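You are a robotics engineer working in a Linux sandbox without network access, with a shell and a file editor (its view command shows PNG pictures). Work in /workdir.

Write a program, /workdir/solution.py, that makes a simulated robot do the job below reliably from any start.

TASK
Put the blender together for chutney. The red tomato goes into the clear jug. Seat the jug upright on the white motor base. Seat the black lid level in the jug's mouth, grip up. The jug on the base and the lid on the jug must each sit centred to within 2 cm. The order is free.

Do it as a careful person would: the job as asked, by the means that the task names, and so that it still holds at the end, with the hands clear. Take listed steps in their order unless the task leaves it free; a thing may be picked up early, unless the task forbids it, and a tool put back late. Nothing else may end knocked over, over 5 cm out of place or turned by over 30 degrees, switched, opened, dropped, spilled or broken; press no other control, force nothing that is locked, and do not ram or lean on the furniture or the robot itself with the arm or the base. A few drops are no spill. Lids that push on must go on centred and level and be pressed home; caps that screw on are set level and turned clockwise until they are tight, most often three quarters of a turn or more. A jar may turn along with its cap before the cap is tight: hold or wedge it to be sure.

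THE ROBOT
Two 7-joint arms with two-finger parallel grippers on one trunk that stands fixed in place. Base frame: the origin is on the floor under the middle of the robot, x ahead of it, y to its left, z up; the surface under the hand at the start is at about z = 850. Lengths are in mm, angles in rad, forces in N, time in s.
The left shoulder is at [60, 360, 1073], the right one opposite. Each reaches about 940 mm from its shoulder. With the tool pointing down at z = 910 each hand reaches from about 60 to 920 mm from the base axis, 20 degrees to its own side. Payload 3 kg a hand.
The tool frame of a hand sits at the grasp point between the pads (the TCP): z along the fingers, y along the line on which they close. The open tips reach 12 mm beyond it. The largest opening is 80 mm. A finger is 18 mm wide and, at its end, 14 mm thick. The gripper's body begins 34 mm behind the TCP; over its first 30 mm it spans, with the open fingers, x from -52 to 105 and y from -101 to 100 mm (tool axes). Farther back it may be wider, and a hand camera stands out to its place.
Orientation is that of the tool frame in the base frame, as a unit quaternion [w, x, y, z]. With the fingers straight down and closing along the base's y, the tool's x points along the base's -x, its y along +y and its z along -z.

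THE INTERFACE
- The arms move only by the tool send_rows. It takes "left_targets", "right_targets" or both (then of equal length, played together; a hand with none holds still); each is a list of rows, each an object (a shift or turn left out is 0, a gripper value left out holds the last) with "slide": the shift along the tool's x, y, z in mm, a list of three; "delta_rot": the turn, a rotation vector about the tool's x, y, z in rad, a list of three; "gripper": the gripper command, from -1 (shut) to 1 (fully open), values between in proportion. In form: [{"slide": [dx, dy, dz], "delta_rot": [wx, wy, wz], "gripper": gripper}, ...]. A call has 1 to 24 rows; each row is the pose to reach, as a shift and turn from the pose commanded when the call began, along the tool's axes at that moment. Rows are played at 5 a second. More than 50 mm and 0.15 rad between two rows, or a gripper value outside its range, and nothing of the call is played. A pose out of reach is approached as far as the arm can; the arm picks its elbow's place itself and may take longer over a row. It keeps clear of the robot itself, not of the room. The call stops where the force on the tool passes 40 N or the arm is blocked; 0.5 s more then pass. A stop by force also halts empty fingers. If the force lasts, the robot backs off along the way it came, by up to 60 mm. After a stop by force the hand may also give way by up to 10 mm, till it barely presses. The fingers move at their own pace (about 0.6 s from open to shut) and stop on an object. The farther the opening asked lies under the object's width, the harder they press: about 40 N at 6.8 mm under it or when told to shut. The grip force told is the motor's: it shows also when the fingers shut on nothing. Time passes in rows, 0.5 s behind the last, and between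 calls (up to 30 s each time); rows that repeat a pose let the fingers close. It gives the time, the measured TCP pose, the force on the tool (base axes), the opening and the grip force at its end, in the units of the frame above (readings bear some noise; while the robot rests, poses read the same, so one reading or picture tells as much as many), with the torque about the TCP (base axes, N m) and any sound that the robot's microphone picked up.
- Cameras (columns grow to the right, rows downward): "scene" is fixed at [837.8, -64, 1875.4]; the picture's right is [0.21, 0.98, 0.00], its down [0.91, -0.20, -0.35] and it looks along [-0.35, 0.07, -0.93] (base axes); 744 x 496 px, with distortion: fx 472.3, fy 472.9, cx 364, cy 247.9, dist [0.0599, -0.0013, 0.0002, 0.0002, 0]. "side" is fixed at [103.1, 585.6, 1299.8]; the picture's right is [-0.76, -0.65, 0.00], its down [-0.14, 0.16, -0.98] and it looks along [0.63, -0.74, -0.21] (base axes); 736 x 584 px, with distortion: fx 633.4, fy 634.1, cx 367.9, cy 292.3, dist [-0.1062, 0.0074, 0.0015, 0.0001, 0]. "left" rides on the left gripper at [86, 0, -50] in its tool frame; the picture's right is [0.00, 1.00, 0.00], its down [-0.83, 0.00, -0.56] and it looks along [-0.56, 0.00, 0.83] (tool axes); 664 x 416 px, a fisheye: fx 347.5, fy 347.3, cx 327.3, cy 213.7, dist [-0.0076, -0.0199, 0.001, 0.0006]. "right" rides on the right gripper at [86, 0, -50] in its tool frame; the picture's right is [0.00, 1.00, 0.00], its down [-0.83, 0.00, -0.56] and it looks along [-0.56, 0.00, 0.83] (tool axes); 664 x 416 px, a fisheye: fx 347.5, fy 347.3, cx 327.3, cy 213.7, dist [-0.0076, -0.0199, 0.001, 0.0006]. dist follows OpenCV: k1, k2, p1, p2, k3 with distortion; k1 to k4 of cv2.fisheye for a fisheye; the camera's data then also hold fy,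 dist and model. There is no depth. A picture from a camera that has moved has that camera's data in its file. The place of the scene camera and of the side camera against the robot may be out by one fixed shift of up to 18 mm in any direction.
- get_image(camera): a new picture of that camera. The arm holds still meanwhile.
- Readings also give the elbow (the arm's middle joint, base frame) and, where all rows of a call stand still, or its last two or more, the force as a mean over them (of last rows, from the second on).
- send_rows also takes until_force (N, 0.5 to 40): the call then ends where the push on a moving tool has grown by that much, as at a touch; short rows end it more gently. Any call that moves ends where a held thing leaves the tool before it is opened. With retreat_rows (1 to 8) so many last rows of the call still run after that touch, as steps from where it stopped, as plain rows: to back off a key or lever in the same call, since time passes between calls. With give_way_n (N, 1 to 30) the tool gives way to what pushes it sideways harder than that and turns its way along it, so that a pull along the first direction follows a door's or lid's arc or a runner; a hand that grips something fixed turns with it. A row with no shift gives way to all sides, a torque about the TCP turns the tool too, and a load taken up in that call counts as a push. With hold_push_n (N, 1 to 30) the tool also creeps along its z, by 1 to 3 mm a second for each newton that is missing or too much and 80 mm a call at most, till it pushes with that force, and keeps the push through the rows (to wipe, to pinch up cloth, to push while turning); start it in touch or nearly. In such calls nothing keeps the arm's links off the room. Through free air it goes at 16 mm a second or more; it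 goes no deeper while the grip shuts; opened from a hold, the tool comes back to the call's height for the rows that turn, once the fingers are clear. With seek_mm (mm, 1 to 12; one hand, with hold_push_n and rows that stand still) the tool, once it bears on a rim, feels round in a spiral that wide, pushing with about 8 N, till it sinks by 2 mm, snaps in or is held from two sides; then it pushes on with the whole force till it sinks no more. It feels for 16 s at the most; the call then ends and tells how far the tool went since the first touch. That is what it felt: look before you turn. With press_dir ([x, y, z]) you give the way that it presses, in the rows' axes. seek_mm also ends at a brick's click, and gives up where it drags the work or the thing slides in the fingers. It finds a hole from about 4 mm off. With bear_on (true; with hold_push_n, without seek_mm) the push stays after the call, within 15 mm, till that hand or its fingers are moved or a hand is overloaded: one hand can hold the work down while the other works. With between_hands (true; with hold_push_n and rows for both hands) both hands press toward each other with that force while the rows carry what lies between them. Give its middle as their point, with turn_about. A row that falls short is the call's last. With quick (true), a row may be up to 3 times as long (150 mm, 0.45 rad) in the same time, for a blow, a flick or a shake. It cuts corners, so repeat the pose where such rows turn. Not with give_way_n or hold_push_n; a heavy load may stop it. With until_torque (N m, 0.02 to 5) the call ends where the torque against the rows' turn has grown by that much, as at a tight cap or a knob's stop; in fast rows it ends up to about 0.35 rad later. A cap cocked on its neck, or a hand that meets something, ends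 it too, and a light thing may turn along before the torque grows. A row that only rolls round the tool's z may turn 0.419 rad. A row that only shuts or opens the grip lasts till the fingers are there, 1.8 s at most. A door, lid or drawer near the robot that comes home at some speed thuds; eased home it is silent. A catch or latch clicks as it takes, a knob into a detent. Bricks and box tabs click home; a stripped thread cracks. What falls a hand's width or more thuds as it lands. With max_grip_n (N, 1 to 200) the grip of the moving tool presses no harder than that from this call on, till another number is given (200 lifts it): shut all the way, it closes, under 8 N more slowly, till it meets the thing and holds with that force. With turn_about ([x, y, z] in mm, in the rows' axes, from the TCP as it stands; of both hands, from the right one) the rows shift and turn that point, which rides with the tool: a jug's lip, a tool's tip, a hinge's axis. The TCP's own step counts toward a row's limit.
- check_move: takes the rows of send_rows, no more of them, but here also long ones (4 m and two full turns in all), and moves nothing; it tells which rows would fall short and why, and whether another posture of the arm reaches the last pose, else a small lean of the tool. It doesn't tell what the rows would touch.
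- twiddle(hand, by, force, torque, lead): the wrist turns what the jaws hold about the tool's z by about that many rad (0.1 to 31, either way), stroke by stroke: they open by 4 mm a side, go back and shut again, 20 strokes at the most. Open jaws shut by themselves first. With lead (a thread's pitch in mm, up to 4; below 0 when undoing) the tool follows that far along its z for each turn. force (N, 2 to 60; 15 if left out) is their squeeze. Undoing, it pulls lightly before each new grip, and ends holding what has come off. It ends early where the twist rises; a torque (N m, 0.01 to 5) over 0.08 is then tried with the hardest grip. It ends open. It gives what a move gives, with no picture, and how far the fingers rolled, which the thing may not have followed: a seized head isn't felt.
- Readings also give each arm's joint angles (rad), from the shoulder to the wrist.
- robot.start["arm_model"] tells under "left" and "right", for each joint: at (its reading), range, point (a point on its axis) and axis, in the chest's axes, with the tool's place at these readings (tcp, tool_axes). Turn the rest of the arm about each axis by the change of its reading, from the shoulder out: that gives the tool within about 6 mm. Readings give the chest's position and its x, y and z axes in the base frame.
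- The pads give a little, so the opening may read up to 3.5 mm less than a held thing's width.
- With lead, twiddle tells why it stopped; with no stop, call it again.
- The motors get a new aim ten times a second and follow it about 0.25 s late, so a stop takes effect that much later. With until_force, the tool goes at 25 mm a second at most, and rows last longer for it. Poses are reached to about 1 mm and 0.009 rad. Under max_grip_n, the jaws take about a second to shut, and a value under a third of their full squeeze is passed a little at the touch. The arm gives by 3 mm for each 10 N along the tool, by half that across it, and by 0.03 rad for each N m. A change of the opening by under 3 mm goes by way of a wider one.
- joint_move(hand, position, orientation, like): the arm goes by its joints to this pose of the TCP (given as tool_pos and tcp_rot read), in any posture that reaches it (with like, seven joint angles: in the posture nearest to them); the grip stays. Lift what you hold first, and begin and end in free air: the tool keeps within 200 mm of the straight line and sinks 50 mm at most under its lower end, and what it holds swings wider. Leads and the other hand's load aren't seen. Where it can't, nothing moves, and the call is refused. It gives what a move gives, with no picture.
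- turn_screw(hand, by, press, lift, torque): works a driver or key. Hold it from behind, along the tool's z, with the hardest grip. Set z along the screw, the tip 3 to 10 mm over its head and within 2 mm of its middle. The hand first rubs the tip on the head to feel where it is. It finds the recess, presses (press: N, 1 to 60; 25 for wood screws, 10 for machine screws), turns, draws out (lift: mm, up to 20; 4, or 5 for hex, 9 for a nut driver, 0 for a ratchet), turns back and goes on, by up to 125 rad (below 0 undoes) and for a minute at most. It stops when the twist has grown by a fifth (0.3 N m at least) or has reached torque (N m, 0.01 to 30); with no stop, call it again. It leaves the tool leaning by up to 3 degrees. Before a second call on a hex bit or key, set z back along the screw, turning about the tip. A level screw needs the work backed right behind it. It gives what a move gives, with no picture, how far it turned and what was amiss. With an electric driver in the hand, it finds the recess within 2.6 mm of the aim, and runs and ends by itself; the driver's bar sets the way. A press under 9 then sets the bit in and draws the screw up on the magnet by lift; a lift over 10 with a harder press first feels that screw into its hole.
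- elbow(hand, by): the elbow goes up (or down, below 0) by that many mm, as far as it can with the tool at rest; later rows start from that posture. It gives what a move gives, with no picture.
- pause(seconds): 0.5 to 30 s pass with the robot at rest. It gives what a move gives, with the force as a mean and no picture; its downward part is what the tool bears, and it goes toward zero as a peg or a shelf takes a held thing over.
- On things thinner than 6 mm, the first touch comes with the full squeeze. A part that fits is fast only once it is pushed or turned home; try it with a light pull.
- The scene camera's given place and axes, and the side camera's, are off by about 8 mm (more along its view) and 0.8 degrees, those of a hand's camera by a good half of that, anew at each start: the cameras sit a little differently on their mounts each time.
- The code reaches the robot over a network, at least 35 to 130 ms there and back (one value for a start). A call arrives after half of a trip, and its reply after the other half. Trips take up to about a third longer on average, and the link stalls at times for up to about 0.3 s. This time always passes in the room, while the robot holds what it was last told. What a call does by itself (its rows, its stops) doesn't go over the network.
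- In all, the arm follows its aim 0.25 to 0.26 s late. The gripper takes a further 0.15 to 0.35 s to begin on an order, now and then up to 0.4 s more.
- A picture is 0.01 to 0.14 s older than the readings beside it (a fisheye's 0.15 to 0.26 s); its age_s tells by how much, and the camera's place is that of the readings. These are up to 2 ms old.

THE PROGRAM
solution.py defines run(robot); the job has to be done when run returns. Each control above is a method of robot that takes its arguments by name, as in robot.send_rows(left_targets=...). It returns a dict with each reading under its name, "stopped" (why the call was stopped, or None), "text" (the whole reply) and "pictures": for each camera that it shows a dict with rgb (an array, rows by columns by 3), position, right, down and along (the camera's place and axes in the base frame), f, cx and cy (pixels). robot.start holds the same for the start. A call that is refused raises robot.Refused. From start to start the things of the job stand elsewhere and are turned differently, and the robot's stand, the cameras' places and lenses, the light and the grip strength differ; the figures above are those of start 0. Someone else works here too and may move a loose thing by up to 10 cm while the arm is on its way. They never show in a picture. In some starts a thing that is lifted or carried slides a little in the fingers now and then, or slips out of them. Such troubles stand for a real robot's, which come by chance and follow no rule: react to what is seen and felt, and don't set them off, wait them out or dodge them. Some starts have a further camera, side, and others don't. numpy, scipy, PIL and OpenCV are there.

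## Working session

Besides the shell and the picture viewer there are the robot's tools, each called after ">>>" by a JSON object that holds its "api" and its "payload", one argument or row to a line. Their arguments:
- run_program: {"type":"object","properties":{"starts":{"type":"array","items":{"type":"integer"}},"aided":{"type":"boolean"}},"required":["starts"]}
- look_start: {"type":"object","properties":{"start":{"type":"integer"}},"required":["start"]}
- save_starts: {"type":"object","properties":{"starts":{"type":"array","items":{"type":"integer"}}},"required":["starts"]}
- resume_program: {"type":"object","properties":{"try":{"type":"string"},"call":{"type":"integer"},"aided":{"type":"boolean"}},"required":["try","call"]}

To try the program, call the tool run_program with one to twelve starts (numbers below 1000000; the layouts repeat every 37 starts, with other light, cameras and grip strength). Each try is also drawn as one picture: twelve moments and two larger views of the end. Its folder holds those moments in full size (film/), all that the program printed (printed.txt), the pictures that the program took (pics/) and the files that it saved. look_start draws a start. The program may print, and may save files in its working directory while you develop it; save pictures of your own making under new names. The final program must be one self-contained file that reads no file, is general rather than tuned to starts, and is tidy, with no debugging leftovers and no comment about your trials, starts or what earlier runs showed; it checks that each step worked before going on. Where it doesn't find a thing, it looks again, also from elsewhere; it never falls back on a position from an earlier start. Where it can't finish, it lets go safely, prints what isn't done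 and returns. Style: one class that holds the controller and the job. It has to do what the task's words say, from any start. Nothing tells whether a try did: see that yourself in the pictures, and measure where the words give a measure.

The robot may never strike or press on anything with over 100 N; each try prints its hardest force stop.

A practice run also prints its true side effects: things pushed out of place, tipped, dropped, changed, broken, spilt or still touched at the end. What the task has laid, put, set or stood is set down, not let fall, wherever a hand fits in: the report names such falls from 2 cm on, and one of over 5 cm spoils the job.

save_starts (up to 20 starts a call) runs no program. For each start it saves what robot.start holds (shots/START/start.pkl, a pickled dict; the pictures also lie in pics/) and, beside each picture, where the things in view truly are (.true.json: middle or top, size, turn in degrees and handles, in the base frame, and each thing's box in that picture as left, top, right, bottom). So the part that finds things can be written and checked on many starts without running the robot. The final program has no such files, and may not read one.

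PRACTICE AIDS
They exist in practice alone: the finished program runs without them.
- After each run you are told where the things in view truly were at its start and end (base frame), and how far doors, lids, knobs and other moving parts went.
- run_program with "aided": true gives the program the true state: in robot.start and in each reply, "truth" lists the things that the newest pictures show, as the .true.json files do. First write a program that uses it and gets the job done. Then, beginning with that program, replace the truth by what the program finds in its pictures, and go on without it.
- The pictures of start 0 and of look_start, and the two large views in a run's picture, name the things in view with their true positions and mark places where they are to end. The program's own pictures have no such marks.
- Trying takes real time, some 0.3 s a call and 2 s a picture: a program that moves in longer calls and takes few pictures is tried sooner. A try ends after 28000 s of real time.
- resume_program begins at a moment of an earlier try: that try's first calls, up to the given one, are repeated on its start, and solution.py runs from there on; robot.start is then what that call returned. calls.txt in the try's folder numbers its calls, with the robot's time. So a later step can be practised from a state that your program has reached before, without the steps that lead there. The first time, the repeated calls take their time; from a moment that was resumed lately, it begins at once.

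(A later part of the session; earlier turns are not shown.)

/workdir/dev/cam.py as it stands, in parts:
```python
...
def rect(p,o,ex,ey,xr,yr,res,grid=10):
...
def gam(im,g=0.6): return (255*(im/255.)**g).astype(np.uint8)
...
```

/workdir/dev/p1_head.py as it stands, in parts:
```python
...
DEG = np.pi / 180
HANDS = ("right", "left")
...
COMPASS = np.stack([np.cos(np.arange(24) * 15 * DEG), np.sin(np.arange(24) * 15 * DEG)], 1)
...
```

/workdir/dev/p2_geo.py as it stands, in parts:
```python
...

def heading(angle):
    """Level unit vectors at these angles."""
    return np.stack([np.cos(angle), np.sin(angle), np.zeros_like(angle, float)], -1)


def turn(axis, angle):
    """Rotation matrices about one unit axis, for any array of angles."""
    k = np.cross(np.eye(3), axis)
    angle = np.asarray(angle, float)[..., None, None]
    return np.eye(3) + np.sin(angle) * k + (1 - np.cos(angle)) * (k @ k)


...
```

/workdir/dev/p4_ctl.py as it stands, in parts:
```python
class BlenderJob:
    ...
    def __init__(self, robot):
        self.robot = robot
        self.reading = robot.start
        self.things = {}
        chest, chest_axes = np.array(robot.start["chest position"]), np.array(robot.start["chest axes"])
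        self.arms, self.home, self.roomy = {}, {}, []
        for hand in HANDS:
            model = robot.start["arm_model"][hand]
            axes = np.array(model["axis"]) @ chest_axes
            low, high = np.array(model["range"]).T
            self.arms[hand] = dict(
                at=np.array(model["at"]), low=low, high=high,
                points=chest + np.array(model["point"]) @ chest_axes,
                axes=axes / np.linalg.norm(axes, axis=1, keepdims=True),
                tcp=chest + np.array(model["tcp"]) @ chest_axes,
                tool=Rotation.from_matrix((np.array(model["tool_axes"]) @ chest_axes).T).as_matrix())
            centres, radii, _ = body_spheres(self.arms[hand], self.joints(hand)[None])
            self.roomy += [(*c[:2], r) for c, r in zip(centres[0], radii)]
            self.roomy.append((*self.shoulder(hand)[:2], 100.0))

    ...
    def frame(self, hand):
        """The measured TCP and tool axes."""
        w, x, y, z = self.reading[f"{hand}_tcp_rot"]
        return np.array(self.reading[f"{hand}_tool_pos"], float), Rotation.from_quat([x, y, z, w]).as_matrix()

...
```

View /workdir/viz/m.png

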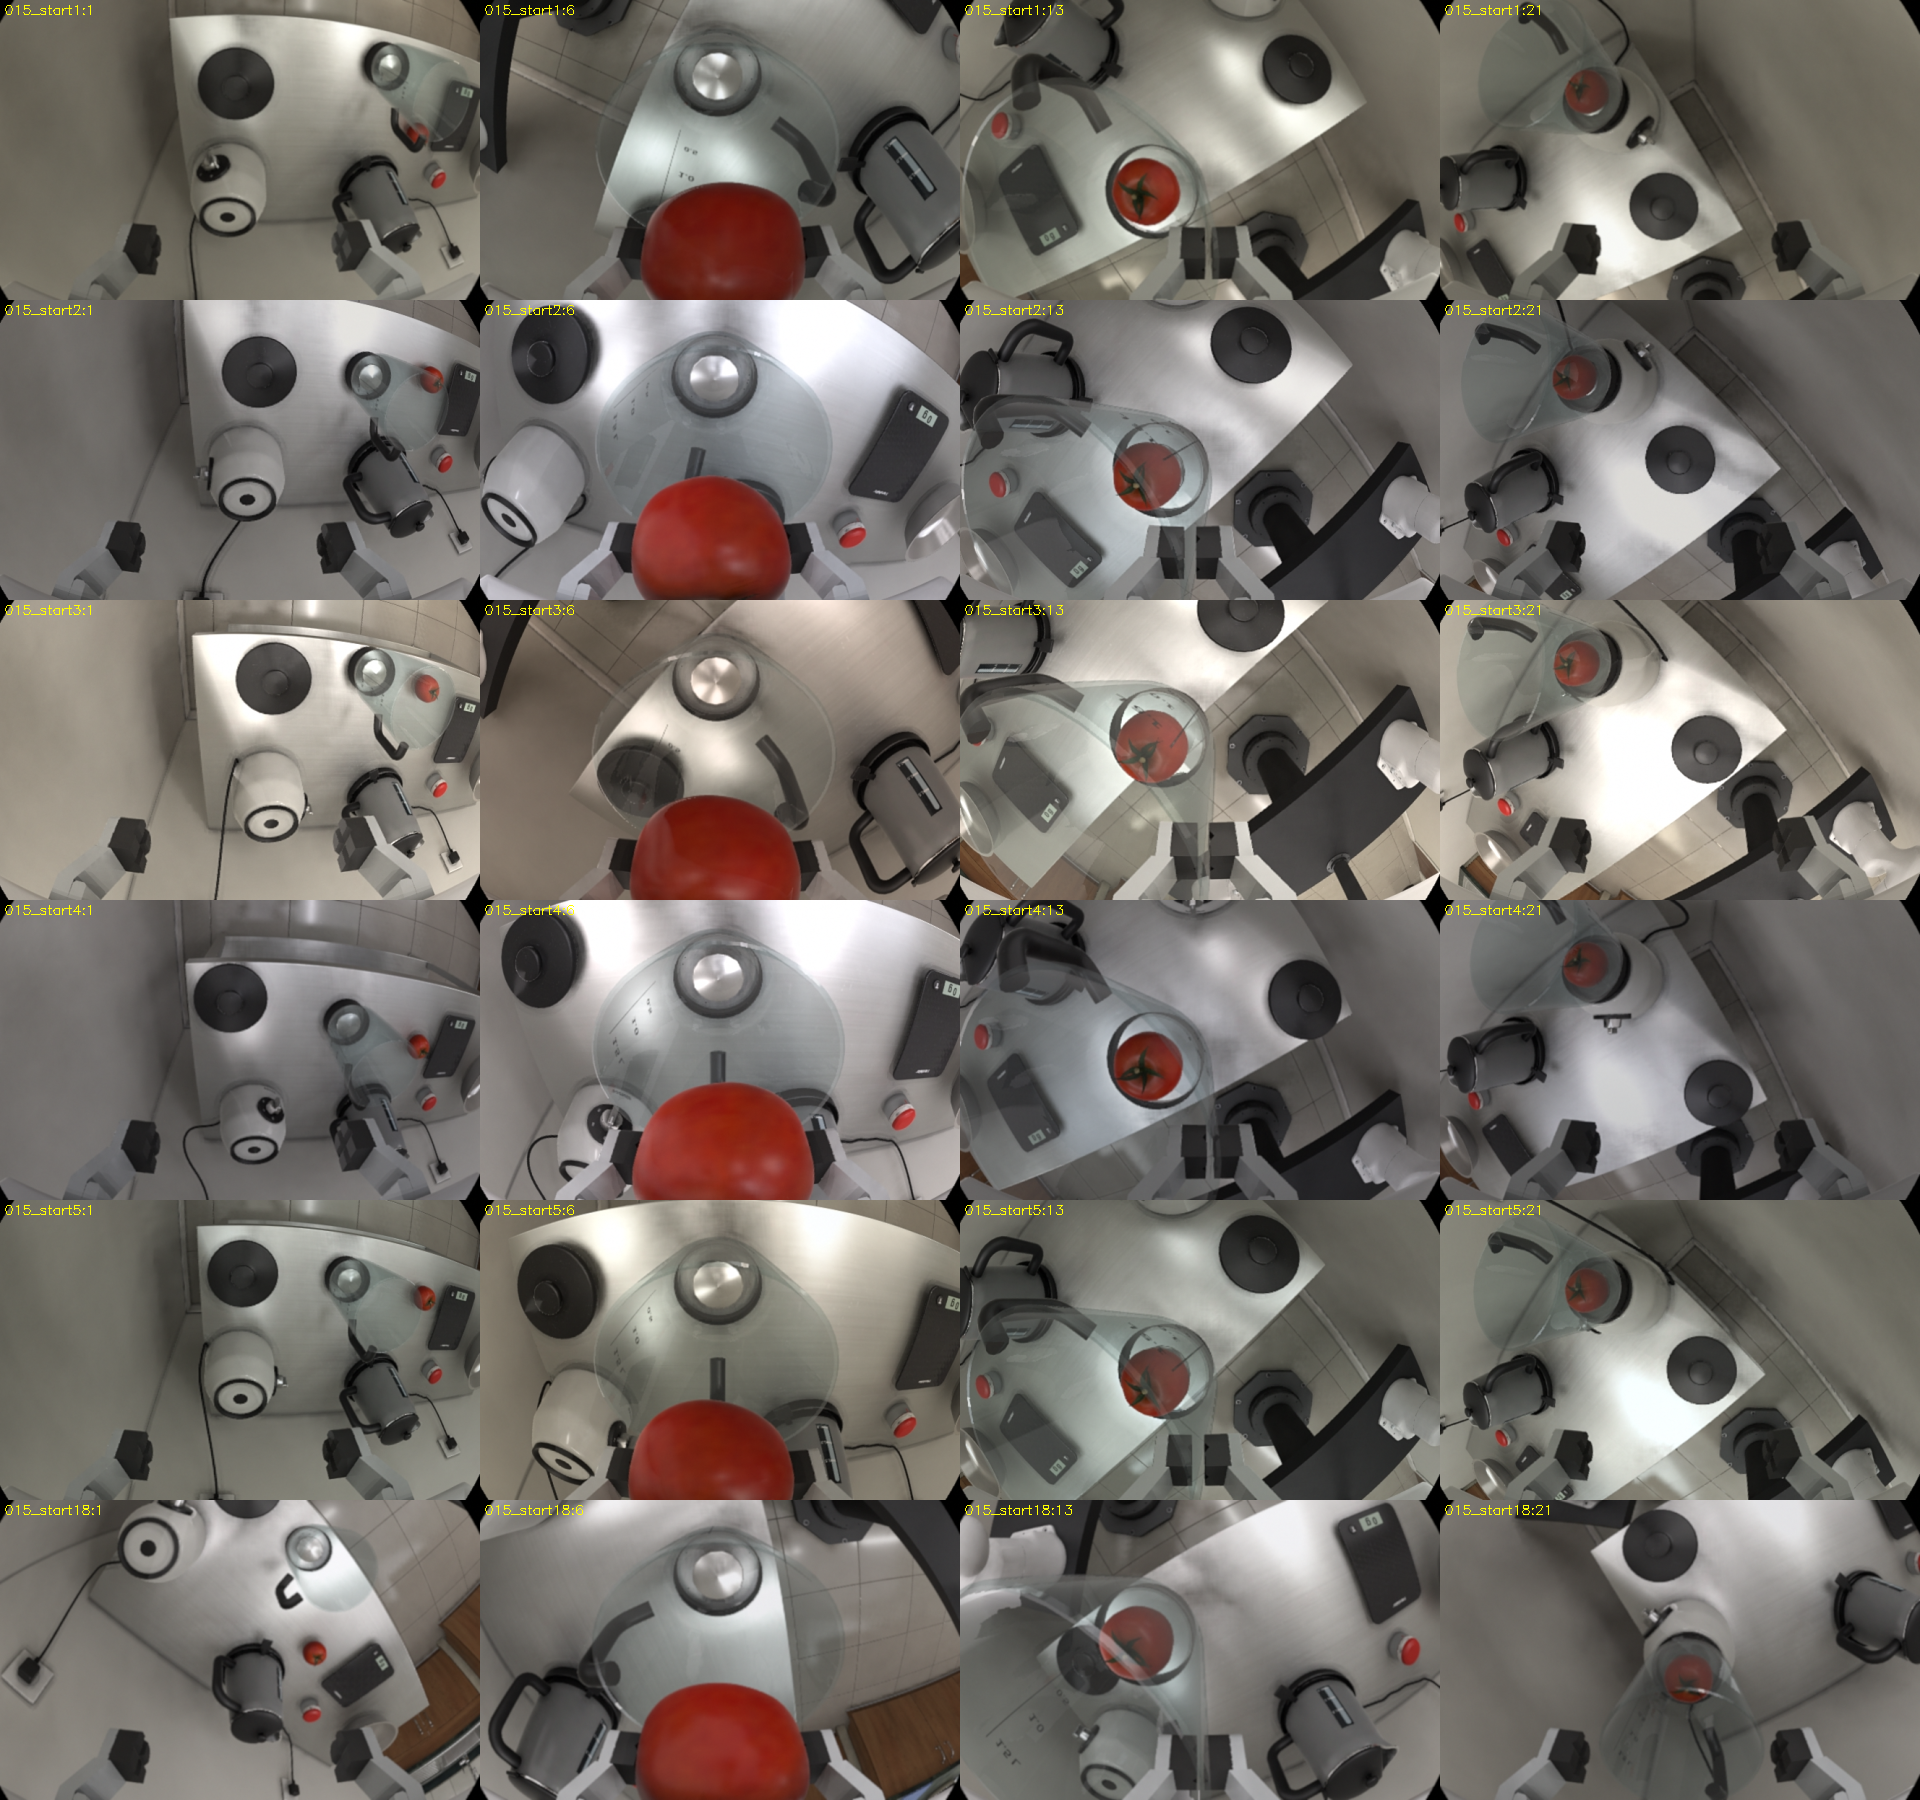

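```bash
cd /workdir; cat > dev/p3_vis.py <<'EOF'


# ---------------------------------------------------------------- pictures

def project(view, points):
    """Pixel columns and rows of points in the base frame."""
    x, y, z = np.moveaxis((points - view["eye"]).astype(np.float32) @ view["axes"].astype(np.float32), -1, 0)
    k = view["dist"]
    if view["fisheye"]:
        radius = np.hypot(x, y) + 1e-6
        angle = np.minimum(np.arctan2(radius, z), 1.5)
        s = angle * angle
        gain = angle * (1 + s * (k[0] + s * (k[1] + s * (k[2] + s * k[3])))) / radius
        u, v = x * gain, y * gain
    else:
        depth = np.maximum(z, 0.6 * np.hypot(x, y) + 1e-3)
        x, y = x / depth, y / depth
        s = x * x + y * y
        gain = 1 + s * (k[0] + s * (k[1] + s * k[4]))
        u = x * gain + 2 * k[2] * x * y + k[3] * (s + 2 * x * x)
        v = y * gain + 2 * k[3] * x * y + k[2] * (s + 2 * y * y)
    return view["cx"] + view["f"] * u, view["cy"] + view["fy"] * v


def make_view(camera, picture, centres, radii):
    """A picture as layers of darkness, redness and tint, blank where the spheres hide the room."""
    axes = np.stack([picture["right"], picture["down"], picture["along"]], 1)
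    view = {key: float(picture[key]) for key in ("f", "fy", "cx", "cy")}
    view.update(camera=camera, dist=[float(k) for k in picture["dist"]], fisheye=picture["model"] == "fisheye",
                eye=np.array(picture["position"], float), axes=Rotation.from_matrix(axes).as_matrix())
    view["given"] = view["eye"], view["axes"]
    red, green, blue = cv2.split(cv2.GaussianBlur(picture["rgb"].astype(np.float32) + 8, (0, 0), 0.7))
    hidden = np.zeros(red.shape, np.uint8)
    if view["fisheye"]:
        rows, columns = np.indices(red.shape)
        hidden[np.hypot(columns - view["cx"], rows - view["cy"]) > view["f"]] = 1
    for centre, radius in zip(centres, radii):
        sight = centre - view["eye"]
        if sight @ axes[:, 2] > radius:
            across = np.linalg.svd(sight[None])[2][1:]
            rim = np.stack(project(view, centre + radius * COMPASS @ across), 1)
            cv2.fillConvexPoly(hidden, np.round(rim).astype(np.int32), 1)
    other = np.maximum(green, blue)
    layers = dict(dark=-np.log(np.maximum(red, other)), red=1 - other / red,
                  tint=cv2.GaussianBlur(np.log((green + blue) / (2 * red)), (0, 0), 1.2))
    view["layers"] = {name: np.where(hidden, np.float32("nan"), layer) for name, layer in layers.items()}
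    return view


def sample(view, layer, points):
    """A layer's values at points (n, m, 3); not a number where they are out of sight."""
    u, v = project(view, points)
    return cv2.remap(view["layers"][layer], u, v, cv2.INTER_LINEAR, borderValue=float("nan"))


def outline(profile, side, eye, count):
    """Points of a round body's outer (side 1) or inner (side -1) outline, and their outward ways.

    The profile lists (radius, height); all is in the body's own frame, seen from above.
    """
    ways = heading((np.arange(count) + 0.5) * 2 * np.pi / count)
    radius, height = np.array(profile, float).T
    reach = (radius - (eye @ ways.T)[..., None]) / np.maximum(eye[..., 2, None, None] - height, 1)
    pick = np.argmax(side * reach, -1)
    return radius[pick][..., None] * ways + height[pick][..., None] * Z, ways


def likeness(view, looks, feet, axes=np.eye(3), gap=4.0, count=20):
    """How well a thing's outlines show at each of these places (-1 to 1), and the share in sight."""
    total, seen = np.zeros(len(feet)), np.zeros(len(feet))
    for layer, side, contrast, profile in looks:
        for part in np.array_split(np.arange(len(feet)), len(feet) // 4000 + 1):
            points, ways = outline(profile, side, (view["eye"] - feet[part]) @ axes, count)
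            points, step = feet[part, None] + points @ axes.T, side * gap * ways @ axes.T
            drop = (sample(view, layer, points - step) - sample(view, layer, points + step)) / contrast
            total[part] += np.nansum(np.clip(drop, -1, 1), 1)
            seen[part] += np.isfinite(drop).sum(1)
    share = seen / (count * len(looks))
    return total / (count * len(looks)) / np.maximum(share, 0.6), share


def edges(view, looks, foot, axes, pixels, count=72):
    """Finds the edges within some pixels of a thing's outlines.

    Gives the outline points, the normals of the planes of sight through their edges, the edges'
    strengths (not a number where out of sight) and the pixels that a mm makes at each.
    """
    found = []
    steps = np.arange(-pixels - 1, pixels + 1.1, 0.5)
    for layer, side, contrast, profile in looks:
        points, ways = outline(profile, side, (view["eye"] - foot) @ axes, count)
        points, ways = foot + points @ axes.T, ways @ axes.T
        tangents = np.cross(axes[:, 2], ways)
        sight = points - view["eye"]
        across = np.cross(tangents, sight)
        across *= (np.sign(np.sum(across * ways, 1)) / np.linalg.norm(across, axis=1))[:, None]
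        scale = view["f"] / np.linalg.norm(sight, axis=1)
        values = side * sample(view, layer, points[:, None] + steps[:, None] * (across / scale[:, None])[:, None])
        if layer == "dark":
            slope = np.exp(-side * values[:, 2:]) - np.exp(-side * values[:, :-2])
            slope *= side
        else:
            slope = values[:, :-2] - values[:, 2:]
        hidden = np.isnan(slope).any(1)
        slope = np.nan_to_num(slope)
        rows = np.arange(count)
        peak = np.argmax(slope[:, 1:-1] * np.exp(-0.5 * (steps[2:-2] / pixels) ** 2), 1) + 1
        before, at, after = (slope[rows, peak + k] for k in (-1, 0, 1))
        offset = steps[peak + 1] + 0.5 * np.clip((after - before) / np.maximum(4 * at - 2 * (before + after), 1e-6), -1, 1)
        drop = values[rows, np.maximum(peak - 3, 0)] - values[rows, np.minimum(peak + 5, len(steps) - 1)]
        normals = np.cross(tangents, sight + (offset / scale)[:, None] * across)
        normals *= (np.sign(np.sum(normals * ways, 1)) / np.linalg.norm(normals, axis=1))[:, None]
        found.append((points, normals, np.where(hidden, np.nan, np.clip(drop / contrast, 0, 1)), scale))
    return [np.concatenate(part) for part in zip(*found)]


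def fit(view, looks, foot, axes=np.eye(3), slack=(20, 20, 20, 1e-4, 1e-4, 1e-4), searches=(6, 4, 3, 2.5)):
    """Fits a thing's outlines to a picture; slack is how far its place and turn may be out."""
    prior, moved = np.diag(1 / np.square(slack)), np.zeros(6)
    for pixels in searches:
        points, normals, strength, scale = edges(view, looks, foot, axes, pixels)
        miss = np.sum(normals * (view["eye"] - points), 1) * scale
        jacobian = np.concatenate([normals, np.cross(points - foot, normals)], 1) * scale[:, None]
        step = np.zeros(6)
        for width in np.geomspace(pixels, 0.8, 6):
            weight = np.nan_to_num(strength) / (1 + ((miss - jacobian @ step) / width) ** 2) ** 2
            certainty = jacobian.T * weight @ jacobian
            step = np.linalg.solve(certainty + prior, jacobian.T @ (weight * miss) - prior @ moved)
        moved += step
        foot, axes = foot + step[:3], Rotation.from_rotvec(step[3:]).as_matrix() @ axes
    share = np.isfinite(strength).mean()
    match = np.mean(np.nan_to_num(strength) * (np.abs(miss - jacobian @ step) < 1.3)) / max(share, 0.3)
    return dict(at=foot, axes=axes, certainty=certainty[:3, :3], match=match, share=share)
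EOF
cat > dev/data.py <<'EOF'
import pickle,numpy as np,cv2,sys,glob
exec(open('/workdir/dev/p1_head.py').read()+open('/workdir/dev/p2_geo.py').read()+open('/workdir/dev/p3_vis.py').read())
np.set_printoptions(suppress=True,linewidth=200,precision=2)
def toolframe(r,h):
    w,x,y,z=r[h+'_tcp_rot']; return np.array(r[h+'_tool_pos'],float),Rotation.from_quat([x,y,z,w]).as_matrix()
def fingers(r,h):
    p,a=toolframe(r,h); o=r[h+'_opening']/2
    s=np.array([[0,sd*(o+y),z,rad] for sd in(-1,1) for y,z,rad in((7,4,14),(9,-8,14),(14,-20,14),(24,-30,16),(34,-40,18))])
    return p+s[:,:3]@a.T,s[:,3]
def true_things(T):
    th={}
    th['tomato']=(np.array(T['tomato']['centre'])-26*Z,np.eye(3))
    a,b=np.array(T['blender jug_top']['top']),np.array(T["blender jug's rim_top"]['top']); u=(b-a)/np.linalg.norm(b-a)
    th['jug']=(a-22*u,Rotation.from_rotvec(np.cross(Z,u)).as_matrix())
    th['lid']=(np.array(T['blender lid']['centre'])-19*Z,np.eye(3))
    th['base']=(np.array(T["blender's base_top"]['top'])-150*Z,np.eye(3))
    return th
def load(run):
    P=pickle.load(open(f'/workdir/runs/{run}/pics.pkl','rb'))
    for p in P:
        c=p['cam']; p['view']=make_view(c,p['pic'],*(fingers(p['read'],c) if c in HANDS else ([],[]))); p['th']=true_things(p['truth'])
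    return P
def mount(view,m):
    eye,ax=view['given']; view['axes']=ax@Rotation.from_rotvec(m[3:]).as_matrix().T; view['eye']=eye-view['axes']@m[:3]
def draw(im,view,looks,foot,axes=np.eye(3),k=1,col=(0,255,255),off=(0,0)):
    for layer,side,c,prof in looks:
        pts,_=outline(prof,side,(view['eye']-foot)@axes,48); u,v=project(view,foot+pts@axes.T)
        for a,b in zip(u,v): cv2.circle(im,(int(((a-off[0]+.5)*k-.5)*8),int(((b-off[1]+.5)*k-.5)*8)),8,col,-1,cv2.LINE_AA,3)
def crop(p,foot,size,out=400,g=0.7):
    v=p['view']; u,w=project(v,foot); s=int(size*v['f']/np.linalg.norm(foot-v['eye'])); x0,y0=int(u)-s,int(w)-s
    im=cv2.warpAffine(p['pic']['rgb'][...,::-1].copy(),np.float32([[1,0,-x0],[0,1,-y0]]),(2*s,2*s))
    im=cv2.resize((255*(im/255.)**g).astype(np.uint8),(out,out),interpolation=cv2.INTER_CUBIC); return im,out/(2*s),(x0,y0)
def sheet(ims,cols,name='/workdir/viz/m.png'):
    ims=list(ims)
    while len(ims)%cols: ims.append(ims[0]*0)
    cv2.imwrite(name,np.vstack([np.hstack(ims[k:k+cols]) for k in range(0,len(ims),cols)]))
EOF
cat > dev/t1.py <<'EOF'
from data import *
P=load('015_start5')
L=dict(lid=[('dark',1,.4,[(72,25),(72,12)])],base=[('dark',1,.4,[(56,158),(56,150)]),('dark',-1,.4,[(48,158),(48,150)]),('dark',1,.4,[(15,150)])],
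 jug=[('dark',1,.3,[(51,26),(51,0)]),('dark',-1,.3,[(48,26),(48,0)])])
ims=[]
for k,n,z,s in ((1,'base',150,100),(9,'base',150,100),(13,'base',150,100),(1,'lid',20,100),(22,'lid',20,100),(23,'lid',20,100),(6,'jug',20,80),(9,'jug',20,80),(13,'jug',20,80),(16,'jug',20,80),(19,'jug',20,80),(22,'jug',20,100)):
    p=P[k]; foot,ax=p['th'][n]; f=fit(p['view'],L[n],foot,ax,searches=(12,8,5,3,2.5)); print(k,n,f['at']-foot,round(f['match'],2),round(f['share'],2))
    im,kk,off=crop(p,f['at']+z*Z,s,440); draw(im,p['view'],L[n],f['at'],ax,kk,off=off); ims.append(im)
sheet(ims,4)
EOF
cd dev; python3 t1.py
```

```text
1 base [  8.32  -3.52 -10.62] 0.89 1.0
9 base [0. 0. 0.] 0.0 0.0
13 base [0. 0. 0.] 0.0 0.0
1 lid [-0.67 -4.2   0.71] 1.0 1.0
22 lid [ 0.41  1.1  -1.61] 1.0 1.0
23 lid [-1.32  0.05 -4.68] 1.0 0.86
6 jug [ 6.45 -0.35  9.88] 0.4 1.0
9 jug [0.25 0.3  3.94] 0.67 1.0
13 jug [-0.65 -0.01  2.41] 0.58 1.0
16 jug [-2.13 -6.16 13.05] 0.28 0.97
19 jug [-1.86 -5.24 12.79] 0.38 1.0
22 jug [-24.5   -1.14  32.15] 0.4 0.38
```

View /workdir/viz/m.png

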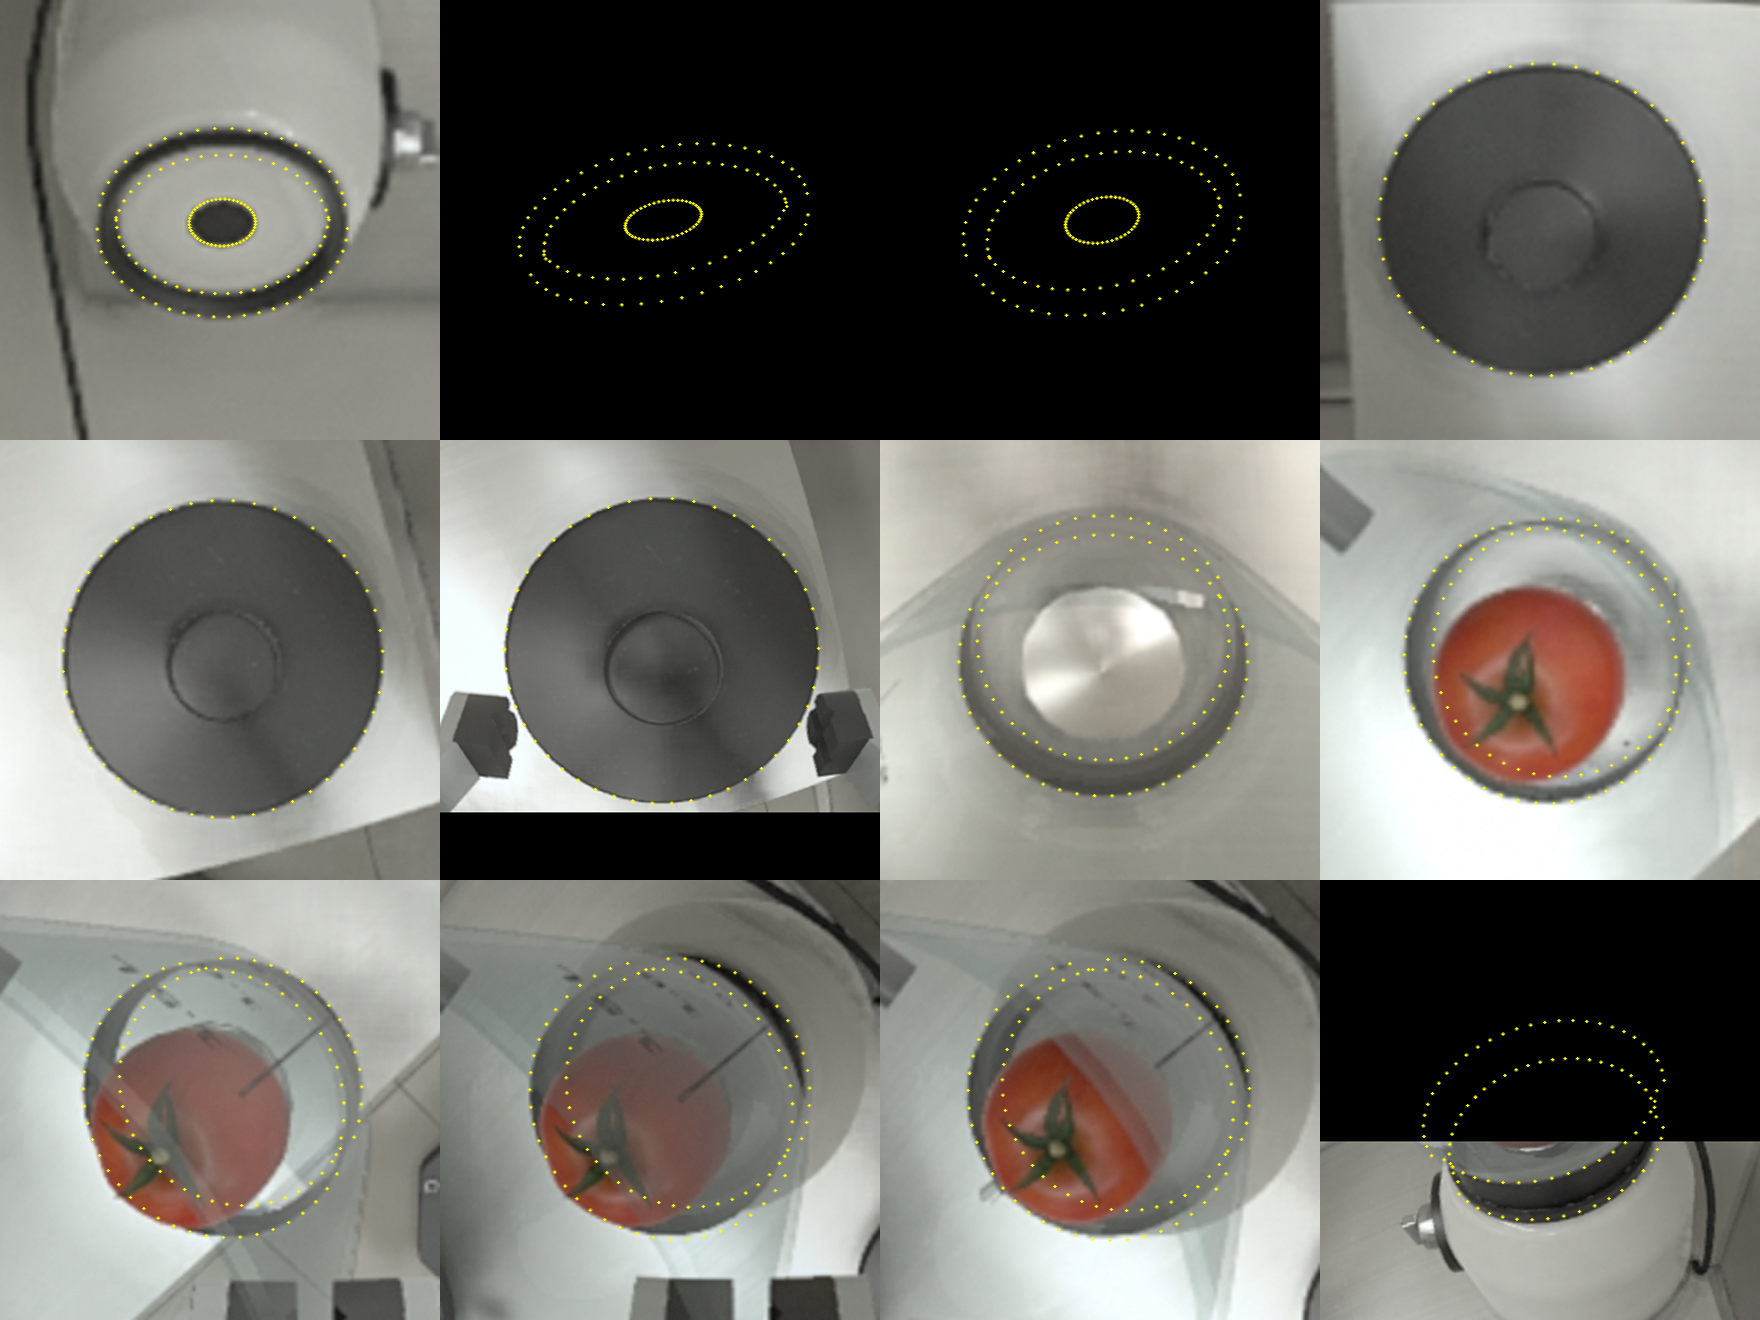

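```bash
cd /workdir; python3 - <<'EOF'
import pickle
P=pickle.load(open('runs/010_start15/pics.pkl','rb'))
print([ (p['cam'],list(p['read'])) for p in P][:3])
EOF
cat > dev/t2.py <<'EOF'
from data import *
from scipy.sparse import lil_matrix
runs=['015_start%d'%k for k in (1,2,3,4,5,18)]
D=dict(lr=72,lz=25,lr2=72,lz2=12,bo=56,boz=156,bo2=56,boz2=150,bi=48,biz=156,bi2=48,biz2=150,dr=15,dz=151,dz2=150,fo=51,foz=26,fo2=50,foz2=0,fi=47,fiz=26,fi2=47,fiz2=0,pr=30,pz=22)
def looks(D): return dict(lid=[('dark',1,.4,[(D['lr'],D['lz']),(D['lr2'],D['lz2'])])],
  base=[('dark',1,.4,[(D['bo'],D['boz']),(D['bo2'],D['boz2'])]),('dark',-1,.4,[(D['bi'],D['biz']),(D['bi2'],D['biz2'])]),('dark',1,.4,[(D['dr'],D['dz']),(D['dr'],D['dz2'])])],
  jug=[('dark',1,.3,[(D['fo'],D['foz']),(D['fo2'],D['foz2'])]),('dark',-1,.3,[(D['fi'],D['fiz']),(D['fi2'],D['fiz2'])])],
  plate=[('dark',-1,.3,[(D['pr'],D['pz'])])])
PP={r:load(r) for r in runs}
M={(r,c):np.zeros(6) for r in runs for c in HANDS}
keys=list(D); d0=np.array([D[k] for k in keys],float)
for it in range(4):
    obs=[]; L=looks(D)
    for r in runs:
        for k,p in enumerate(PP[r]):
            if p['cam'] not in HANDS: continue
            v=p['view']; mount(v,M[r,p['cam']])
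            for n in L:
                foot,ax=p['th']['jug' if n=='plate' else n]
                if n=='lid' and foot[2]>852: continue
                if n=='base' and k>13: continue
                if n=='plate' and (k>6 or it==0): continue
                if n=='jug' and (k not in(9,10,12,13) or it==0): continue
                if np.linalg.norm(foot-v['eye'])>650 or v['eye'][2]<foot[2]+(230 if n=='base' else 60): continue
                f=fit(v,L[n],foot,ax,slack=(8,8,8,1e-4,1e-4,1e-4) if it==0 else (1,1,1,1e-4,1e-4,1e-4),searches=(12,8,5,3,2.5) if it==0 else (3,2.5))
                if f['match']<(0.7 if n in('lid','base') else 0.35) or f['share']<0.5: continue
                for j,lk in enumerate(L[n]):
                    pts,nrm,st,sc=edges(v,[lk],f['at'],ax,2.5,36); ok=np.nan_to_num(st)>0.4
                    obs.append((r,p['cam'],n,j,v,foot,ax,nrm@v['axes'],sc,ok))
    mk=list(M)
    def res(x):
        Dx=dict(zip(keys,x[:len(keys)])); Lx=looks(Dx); ms=dict(zip(mk,x[len(keys):].reshape(-1,6))); out=[]
        for r,c,n,j,v,foot,ax,nc,sc,ok in obs:
            m=ms[r,c]; eye,a=v['given']; _,side,_,prof=Lx[n][j]
            pts,_=outline(prof,side,(v['eye']-foot)@ax,36); cc=(foot+pts@ax.T-eye)@a; cc=cc+np.cross(m[3:]/100,cc)+m[:3]
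            out.append((np.sum(nc*cc,1)*sc)[ok])
        return np.concatenate(out+[(x[:len(keys)]-d0)/3,x[len(keys):]/np.tile([4,4,4,.6,.6,.6],len(mk))])
    x0=np.r_[[D[k] for k in keys],np.concatenate([M[k]*[1,1,1,100,100,100] for k in mk])]
    s=least_squares(res,x0,loss='cauchy',f_scale=0.6,max_nfev=8)
    D=dict(zip(keys,s.x[:len(keys)])); M={k:m/[1,1,1,100,100,100] for k,m in zip(mk,s.x[len(keys):].reshape(-1,6))}
    print(len(obs),np.median(np.abs(s.fun)).round(3),{k:round(float(v),1) for k,v in D.items()})
for k,m in M.items(): print(k,m[:3],m[3:]/DEG,sum(o[0]==k[0] and o[1]==k[1] for o in obs))
from collections import Counter; print(Counter(o[2] for o in obs))
pickle.dump(M,open('mounts.pkl','wb'))
EOF
cd dev; time python3 t2.py
```

```text
[('left', ['stopped', 'text', 'taken']), ('right', ['stopped', 'text', 'taken']), ('scene', ['stopped', 'text', 'taken'])]
113 0.425 {'lr': 72.8, 'lz': 21.5, 'lr2': 73.4, 'lz2': 12.0, 'bo': 55.5, 'boz': 156.9, 'bo2': 55.5, 'boz2': 149.3, 'bi': 49.2, 'biz': 154.9, 'bi2': 46.2, 'biz2': 149.3, 'dr': 14.4, 'dz': 149.3, 'dz2': 149.6, 'fo': 51.0, 'foz': 26.0, 'fo2': 50.0, 'foz2': 0.0, 'fi': 47.0, 'fiz': 26.0, 'fi2': 47.0, 'fiz2': -0.0, 'pr': 30.0, 'pz': 22.0}
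176 0.315 {'lr': 73.2, 'lz': 19.6, 'lr2': 73.5, 'lz2': 11.4, 'bo': 55.0, 'boz': 156.2, 'bo2': 55.0, 'boz2': 147.6, 'bi': 52.0, 'biz': 155.8, 'bi2': 46.2, 'biz2': 148.2, 'dr': 14.5, 'dz': 148.1, 'dz2': 148.3, 'fo': 51.2, 'foz': 28.0, 'fo2': 51.2, 'foz2': -1.4, 'fi': 48.6, 'fiz': 26.3, 'fi2': 49.9, 'fiz2': -0.7, 'pr': 29.1, 'pz': 25.7}
184 0.297 {'lr': 73.2, 'lz': 19.6, 'lr2': 73.4, 'lz2': 11.5, 'bo': 55.1, 'boz': 156.3, 'bo2': 55.0, 'boz2': 147.5, 'bi': 52.6, 'biz': 156.2, 'bi2': 46.2, 'biz2': 148.3, 'dr': 14.6, 'dz': 148.2, 'dz2': 148.3, 'fo': 51.2, 'foz': 27.6, 'fo2': 51.1, 'foz2': -3.8, 'fi': 49.1, 'fiz': 26.8, 'fi2': 50.4, 'fiz2': 2.3, 'pr': 29.0, 'pz': 26.0}
184 0.305 {'lr': 73.2, 'lz': 19.7, 'lr2': 73.4, 'lz2': 11.6, 'bo': 55.1, 'boz': 156.3, 'bo2': 55.0, 'boz2': 147.6, 'bi': 52.5, 'biz': 156.2, 'bi2': 46.2, 'biz2': 148.3, 'dr': 14.6, 'dz': 148.2, 'dz2': 148.4, 'fo': 51.3, 'foz': 27.6, 'fo2': 51.1, 'foz2': -3.7, 'fi': 49.2, 'fiz': 27.4, 'fi2': 49.6, 'fiz2': 7.9, 'pr': 29.0, 'pz': 26.1}
('015_start1', 'right') [ 3.66 -0.2   2.94] [ 0.21  0.17 -0.35] 20
('015_start1', 'left') [ 1.58 -0.44  0.58] [ 0.19  0.48 -0.55] 6
('015_start2', 'right') [-0.67 -0.88  2.23] [ 0.03 -0.52  0.03] 27
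('015_start2', 'left') [-2.05 -1.24  5.59] [ 0.1  -0.16 -0.22] 13
('015_start3', 'right') [ 3.3  -5.59 -4.5 ] [ 0.01 -0.21 -0.04] 24
('015_start3', 'left') [-2.43  6.49 -1.03] [ 0.16 -0.03  0.41] 6
('015_start4', 'right') [ 5.04 -2.22  0.18] [ 0.06 -0.05  0.38] 24
('015_start4', 'left') [ 0.32 -0.25  0.38] [2.41 1.08 0.02] 1
('015_start5', 'right') [3.06 2.15 1.64] [ 0.24 -0.7  -0.28] 25
('015_start5', 'left') [-3.62  8.24 -1.8 ] [-0.22  0.54  0.14] 9
('015_start18', 'right') [-0.7   1.54 -4.61] [ 0.36  0.45 -0.29] 28
('015_start18', 'left') [ 0.31 -2.46 -3.41] [ 0.13 -0.04  0.05] 1
Counter({'lid': 80, 'jug': 48, 'base': 30, 'plate': 26})
real	0m27.942s
user	0m31.544s
sys	0m0.987s
```

```bash
cd /workdir/dev; cat > t3.py <<'EOF'
from data import *
M=pickle.load(open('mounts.pkl','rb'))
L=[('dark',1,.3,[(51.2,27),(51,0)]),('tint',1,.04,[(70,205)])]
ims=[]
for r,k in (('015_start1',13),('015_start3',13),('015_start4',16),('015_start5',19)):
    P=load(r); p=P[k]; v=p['view']; mount(v,M[r,p['cam']]); foot,ax=p['th']['jug']
    im=(255*(p['pic']['rgb'][...,::-1]/255.)**0.7).astype(np.uint8).copy(); draw(im,v,L,foot,ax)
    a=p['truth']['blender jug']['yaw']*DEG
    pts=np.array([(74,75),(90,87),(108,100),(108,130),(108,165),(95,175),(78,178)]); u,w=project(v,foot+(pts[:,:1]*heading(a)+pts[:,1:]*Z)@ax.T)
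    for x,y in zip(u,w): cv2.circle(im,(int(x),int(y)),2,(0,0,255),-1)
    t=v['layers']['tint']; t=np.nan_to_num(np.clip((t-np.nanmedian(t))*1500+110,0,255)).astype(np.uint8)
    ims+=[im,cv2.cvtColor(t,cv2.COLOR_GRAY2BGR)]
sheet(ims,2)
EOF
python3 t3.py
```

```text
(no output)
```

View /workdir/viz/m.png

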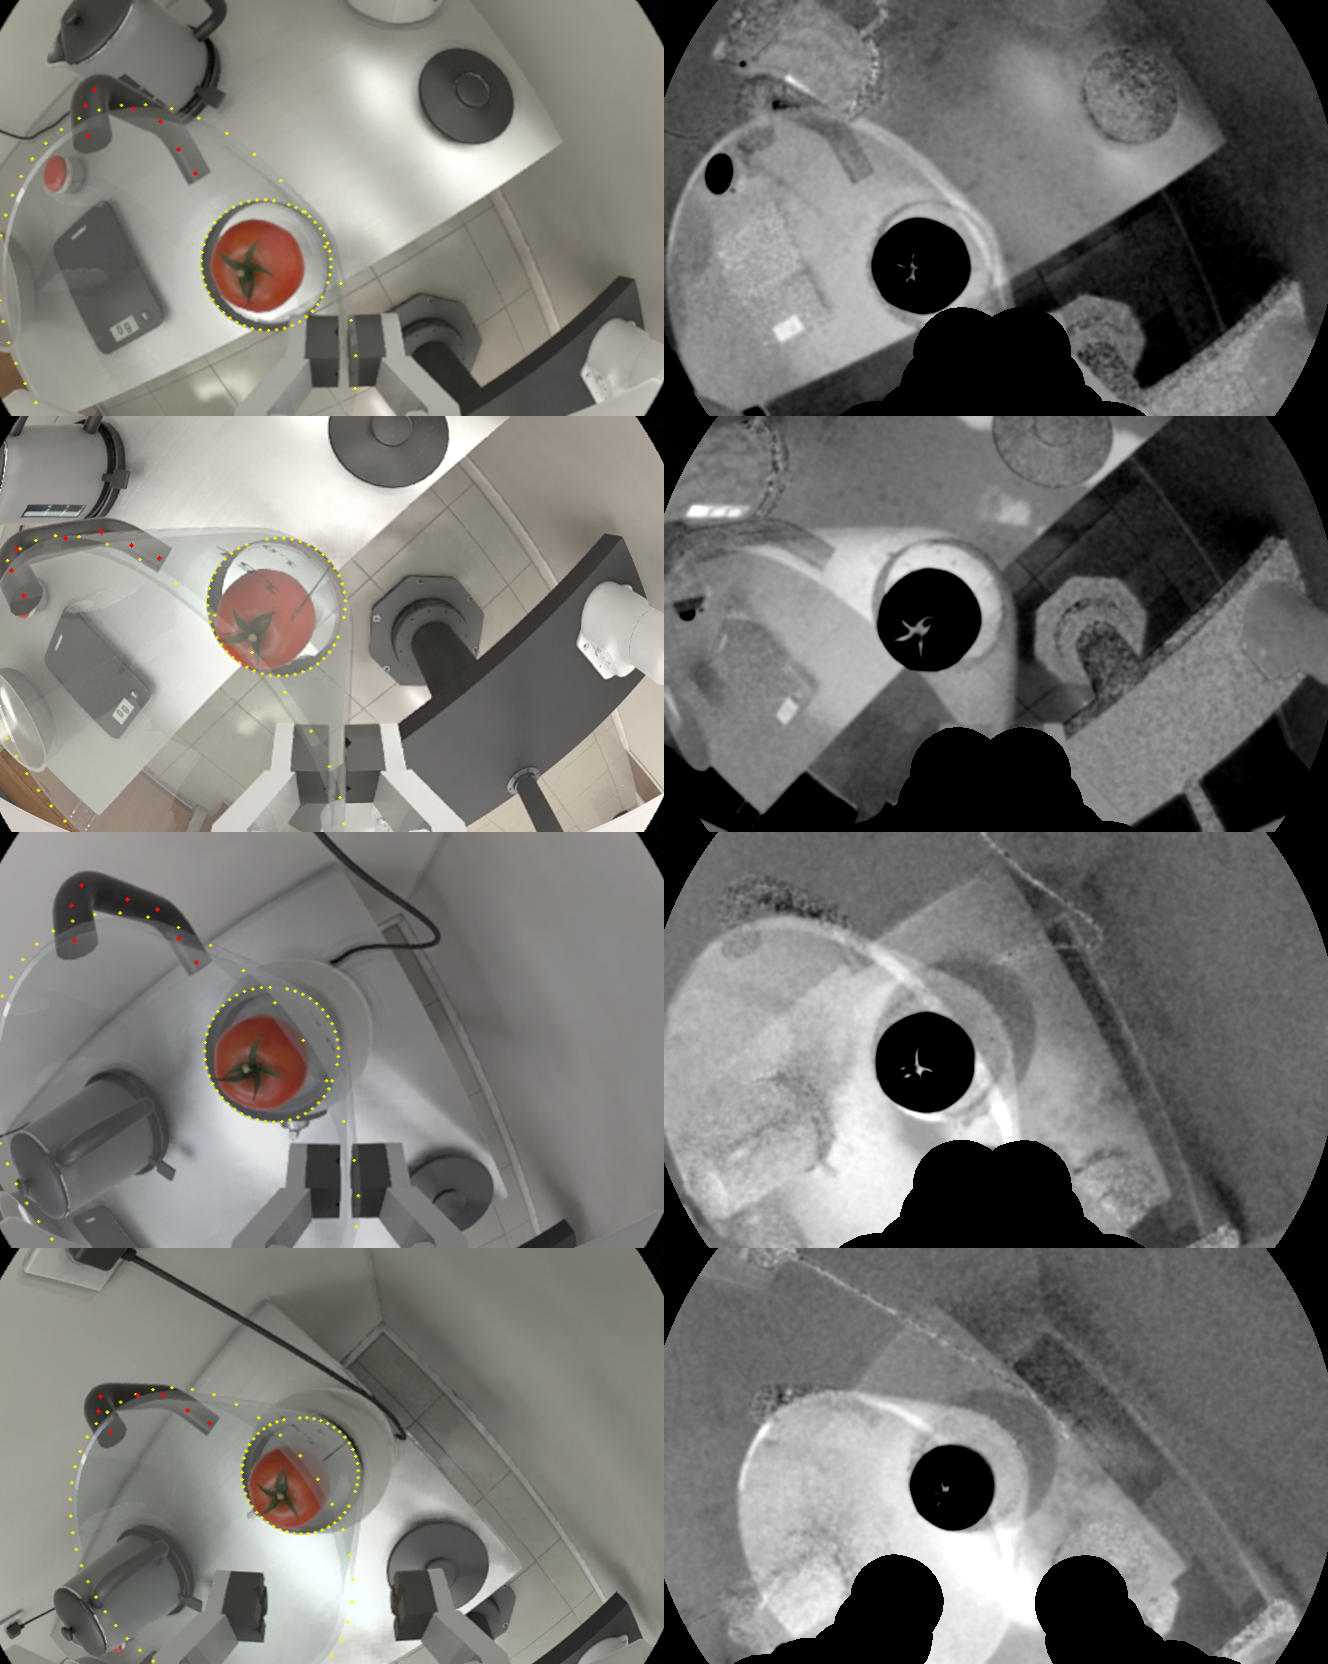

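```bash
cd /workdir/dev; python3 - <<'EOF'
s=open('p3_vis.py').read()
a=s.index('def outline('); 
s=s[:a]+'''def outline(kind, shape, eye, count):
    """Points of a part's outline as seen from eye, with the ways across and along it there.

    The part is the outside or the inside of a round body with a profile of (radius, height), or
    a tube along a path of (radius, height, half width). All is in the thing's own frame.
    """
    shape = np.array(shape, float)
    if kind == "tube":
        leg, share = np.divmod((np.arange(count) // 2 + 0.5) * (len(shape) - 1) / (count // 2), 1)
        start, step = shape[leg.astype(int)], np.diff(shape, axis=0)[leg.astype(int)]
        middles, tangents = (start + share[:, None] * step)[:, :2] @ [X, Z], step[:, :2] @ [X, Z]
        ways = unit(np.cross(tangents, middles - eye[..., None, :])) * np.resize([1, -1], count)[:, None]
        return middles + (start + share[:, None] * step)[:, 2:] * ways, ways, tangents
    side = 1 if kind == "outside" else -1
    ways = heading((np.arange(count) + 0.5) * 2 * np.pi / count)
    radius, height = shape.T
    reach = (radius - (eye @ ways.T)[..., None]) / np.maximum(eye[..., 2, None, None] - height, 1)
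    pick = np.argmax(side * reach, -1)
    return radius[pick][..., None] * ways + height[pick][..., None] * Z, side * ways, np.cross(Z, ways)


def likeness(view, parts, feet, axes=np.eye(3), gap=4.0, count=20):
    """How well a thing's outlines show at each of these places (-1 to 1), and the share in sight."""
    total, seen = np.zeros(len(feet)), np.zeros(len(feet))
    for layer, contrast, kind, shape in parts:
        for some in np.array_split(np.arange(len(feet)), len(feet) // 4000 + 1):
            points, ways, _ = outline(kind, shape, (view["eye"] - feet[some]) @ axes, count)
            points, step = feet[some, None] + points @ axes.T, gap * ways @ axes.T
            drop = (sample(view, layer, points - step) - sample(view, layer, points + step)) / contrast
            total[some] += np.nansum(np.clip(drop, -1, 1), 1)
            seen[some] += np.isfinite(drop).sum(1)
    share = seen / (count * len(parts))
    return total / (count * len(parts)) / np.maximum(share, 0.6), share


def edges(view, parts, foot, axes, pixels, count=64):
    """Finds the edges within some pixels of a thing's outlines.

    Gives the outline points, the normals of the planes of sight through their edges, the edges'
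    strengths (not a number where out of sight) and the pixels that a mm makes at each.
    """
    found, rows = [], np.arange(count)
    steps = np.arange(-pixels - 2, pixels + 2.1, 0.5)
    for layer, contrast, kind, shape in parts:
        points, ways, tangents = (v @ axes.T for v in outline(kind, shape, (view["eye"] - foot) @ axes, count))
        sight = points + foot - view["eye"]
        across = unit(np.cross(tangents, sight))
        across *= np.sign(np.sum(across * ways, 1))[:, None]
        scale = view["f"] / np.linalg.norm(sight, axis=1)
        step = across / scale[:, None]
        values = sample(view, layer, (points + foot)[:, None] + steps[:, None] * step[:, None])
        hidden = np.isnan(values).any(1)
        values = np.nan_to_num(values)
        levels = -np.exp(-values) if layer == "dark" else values
        slope = np.roll(levels, 1, 1) - np.roll(levels, -1, 1)
        peak = np.argmax((slope * np.exp(-0.5 * (steps / pixels) ** 2))[:, 4:-4], 1) + 4
        before, at, after = (slope[rows, peak + k] for k in (-1, 0, 1))
        offset = steps[peak] + np.clip((after - before) / np.maximum(8 * at - 4 * (before + after), 1e-6), -0.5, 0.5)
        strength = np.clip((values[rows, peak - 4] - values[rows, peak + 4]) / contrast, 0, 1)
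        normals = unit(np.cross(tangents, sight + offset[:, None] * step))
        found.append((points + foot, normals, np.where(hidden, np.nan, strength), scale))
    return [np.concatenate(column) for column in zip(*found)]


'''+s[s.index('def fit('):].replace('looks','parts')
open('p3_vis.py','w').write(s)
s=open('p2_geo.py').read()
s=s.replace('def heading(angle):','def unit(vectors):\n    return vectors / np.linalg.norm(vectors, axis=-1, keepdims=True)\n\n\ndef heading(angle):')
open('p2_geo.py','w').write(s)
s=open('data.py').read()
s=s.replace("Rotation.from_rotvec(np.cross(Z,u)).as_matrix())","Rotation.from_rotvec(np.cross(Z,u)).as_matrix()@turn(Z,T['blender jug']['yaw']*DEG))")
s=s.replace("for layer,side,c,prof in looks:\n        pts,_=outline(prof,side,","for layer,c,kind,prof in looks:\n        pts,_,_=outline(kind,prof,")
open('data.py','w').write(s)
EOF
cat > t4.py <<'EOF'
from data import *
sys.path.insert(0,'.')
import cam
# side-on views of the jug rectified on the plane of its handle
M=pickle.load(open('mounts.pkl','rb')); c=[]
for r in ['015_start%d'%k for k in (1,2,3,4,5,18)]:
    for k,p in enumerate(load(r)):
        if p['cam'] not in HANDS or (r,p['cam']) in (('015_start4','left'),): continue
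        v=p['view']; mount(v,M[r,p['cam']]); foot,ax=p['th']['jug']; e=(v['eye']-foot-130*Z)@ax
        pts=foot+np.array([[[110,0,60],[110,0,200],[-70,0,205],[0,0,0]]])@ax.T
        if np.isfinite(sample(v,'dark',pts)).all(): c.append((abs(e[1])/np.linalg.norm(e),np.linalg.norm(e),r,k,p))
c.sort(key=lambda a:-a[0]/a[1]**0.5); ims=[]
for a in c[:4]:
    print(a[:4]); p=a[4]; v=p['view']; foot,ax=p['th']['jug']; pic=dict(p['pic'],position=v['eye'],right=v['axes'][:,0],down=v['axes'][:,1],along=v['axes'][:,2])
    ims.append(cam.gam(cam.rect(pic,foot,ax[:,0],ax[:,2],(-90,130),(-20,230),0.3),0.7)[...,::-1])
sheet(ims,2)
EOF
python3 t4.py
```

```text
(np.float64(0.7507312229085136), np.float64(304.99724929934774), '015_start3', 3)
(np.float64(0.5112238249997715), np.float64(195.73193014058043), '015_start3', 19)
(np.float64(0.6604160629962103), np.float64(476.4434877802265), '015_start1', 1)
(np.float64(0.4218878130907839), np.float64(194.59573420846527), '015_start18', 6)
```

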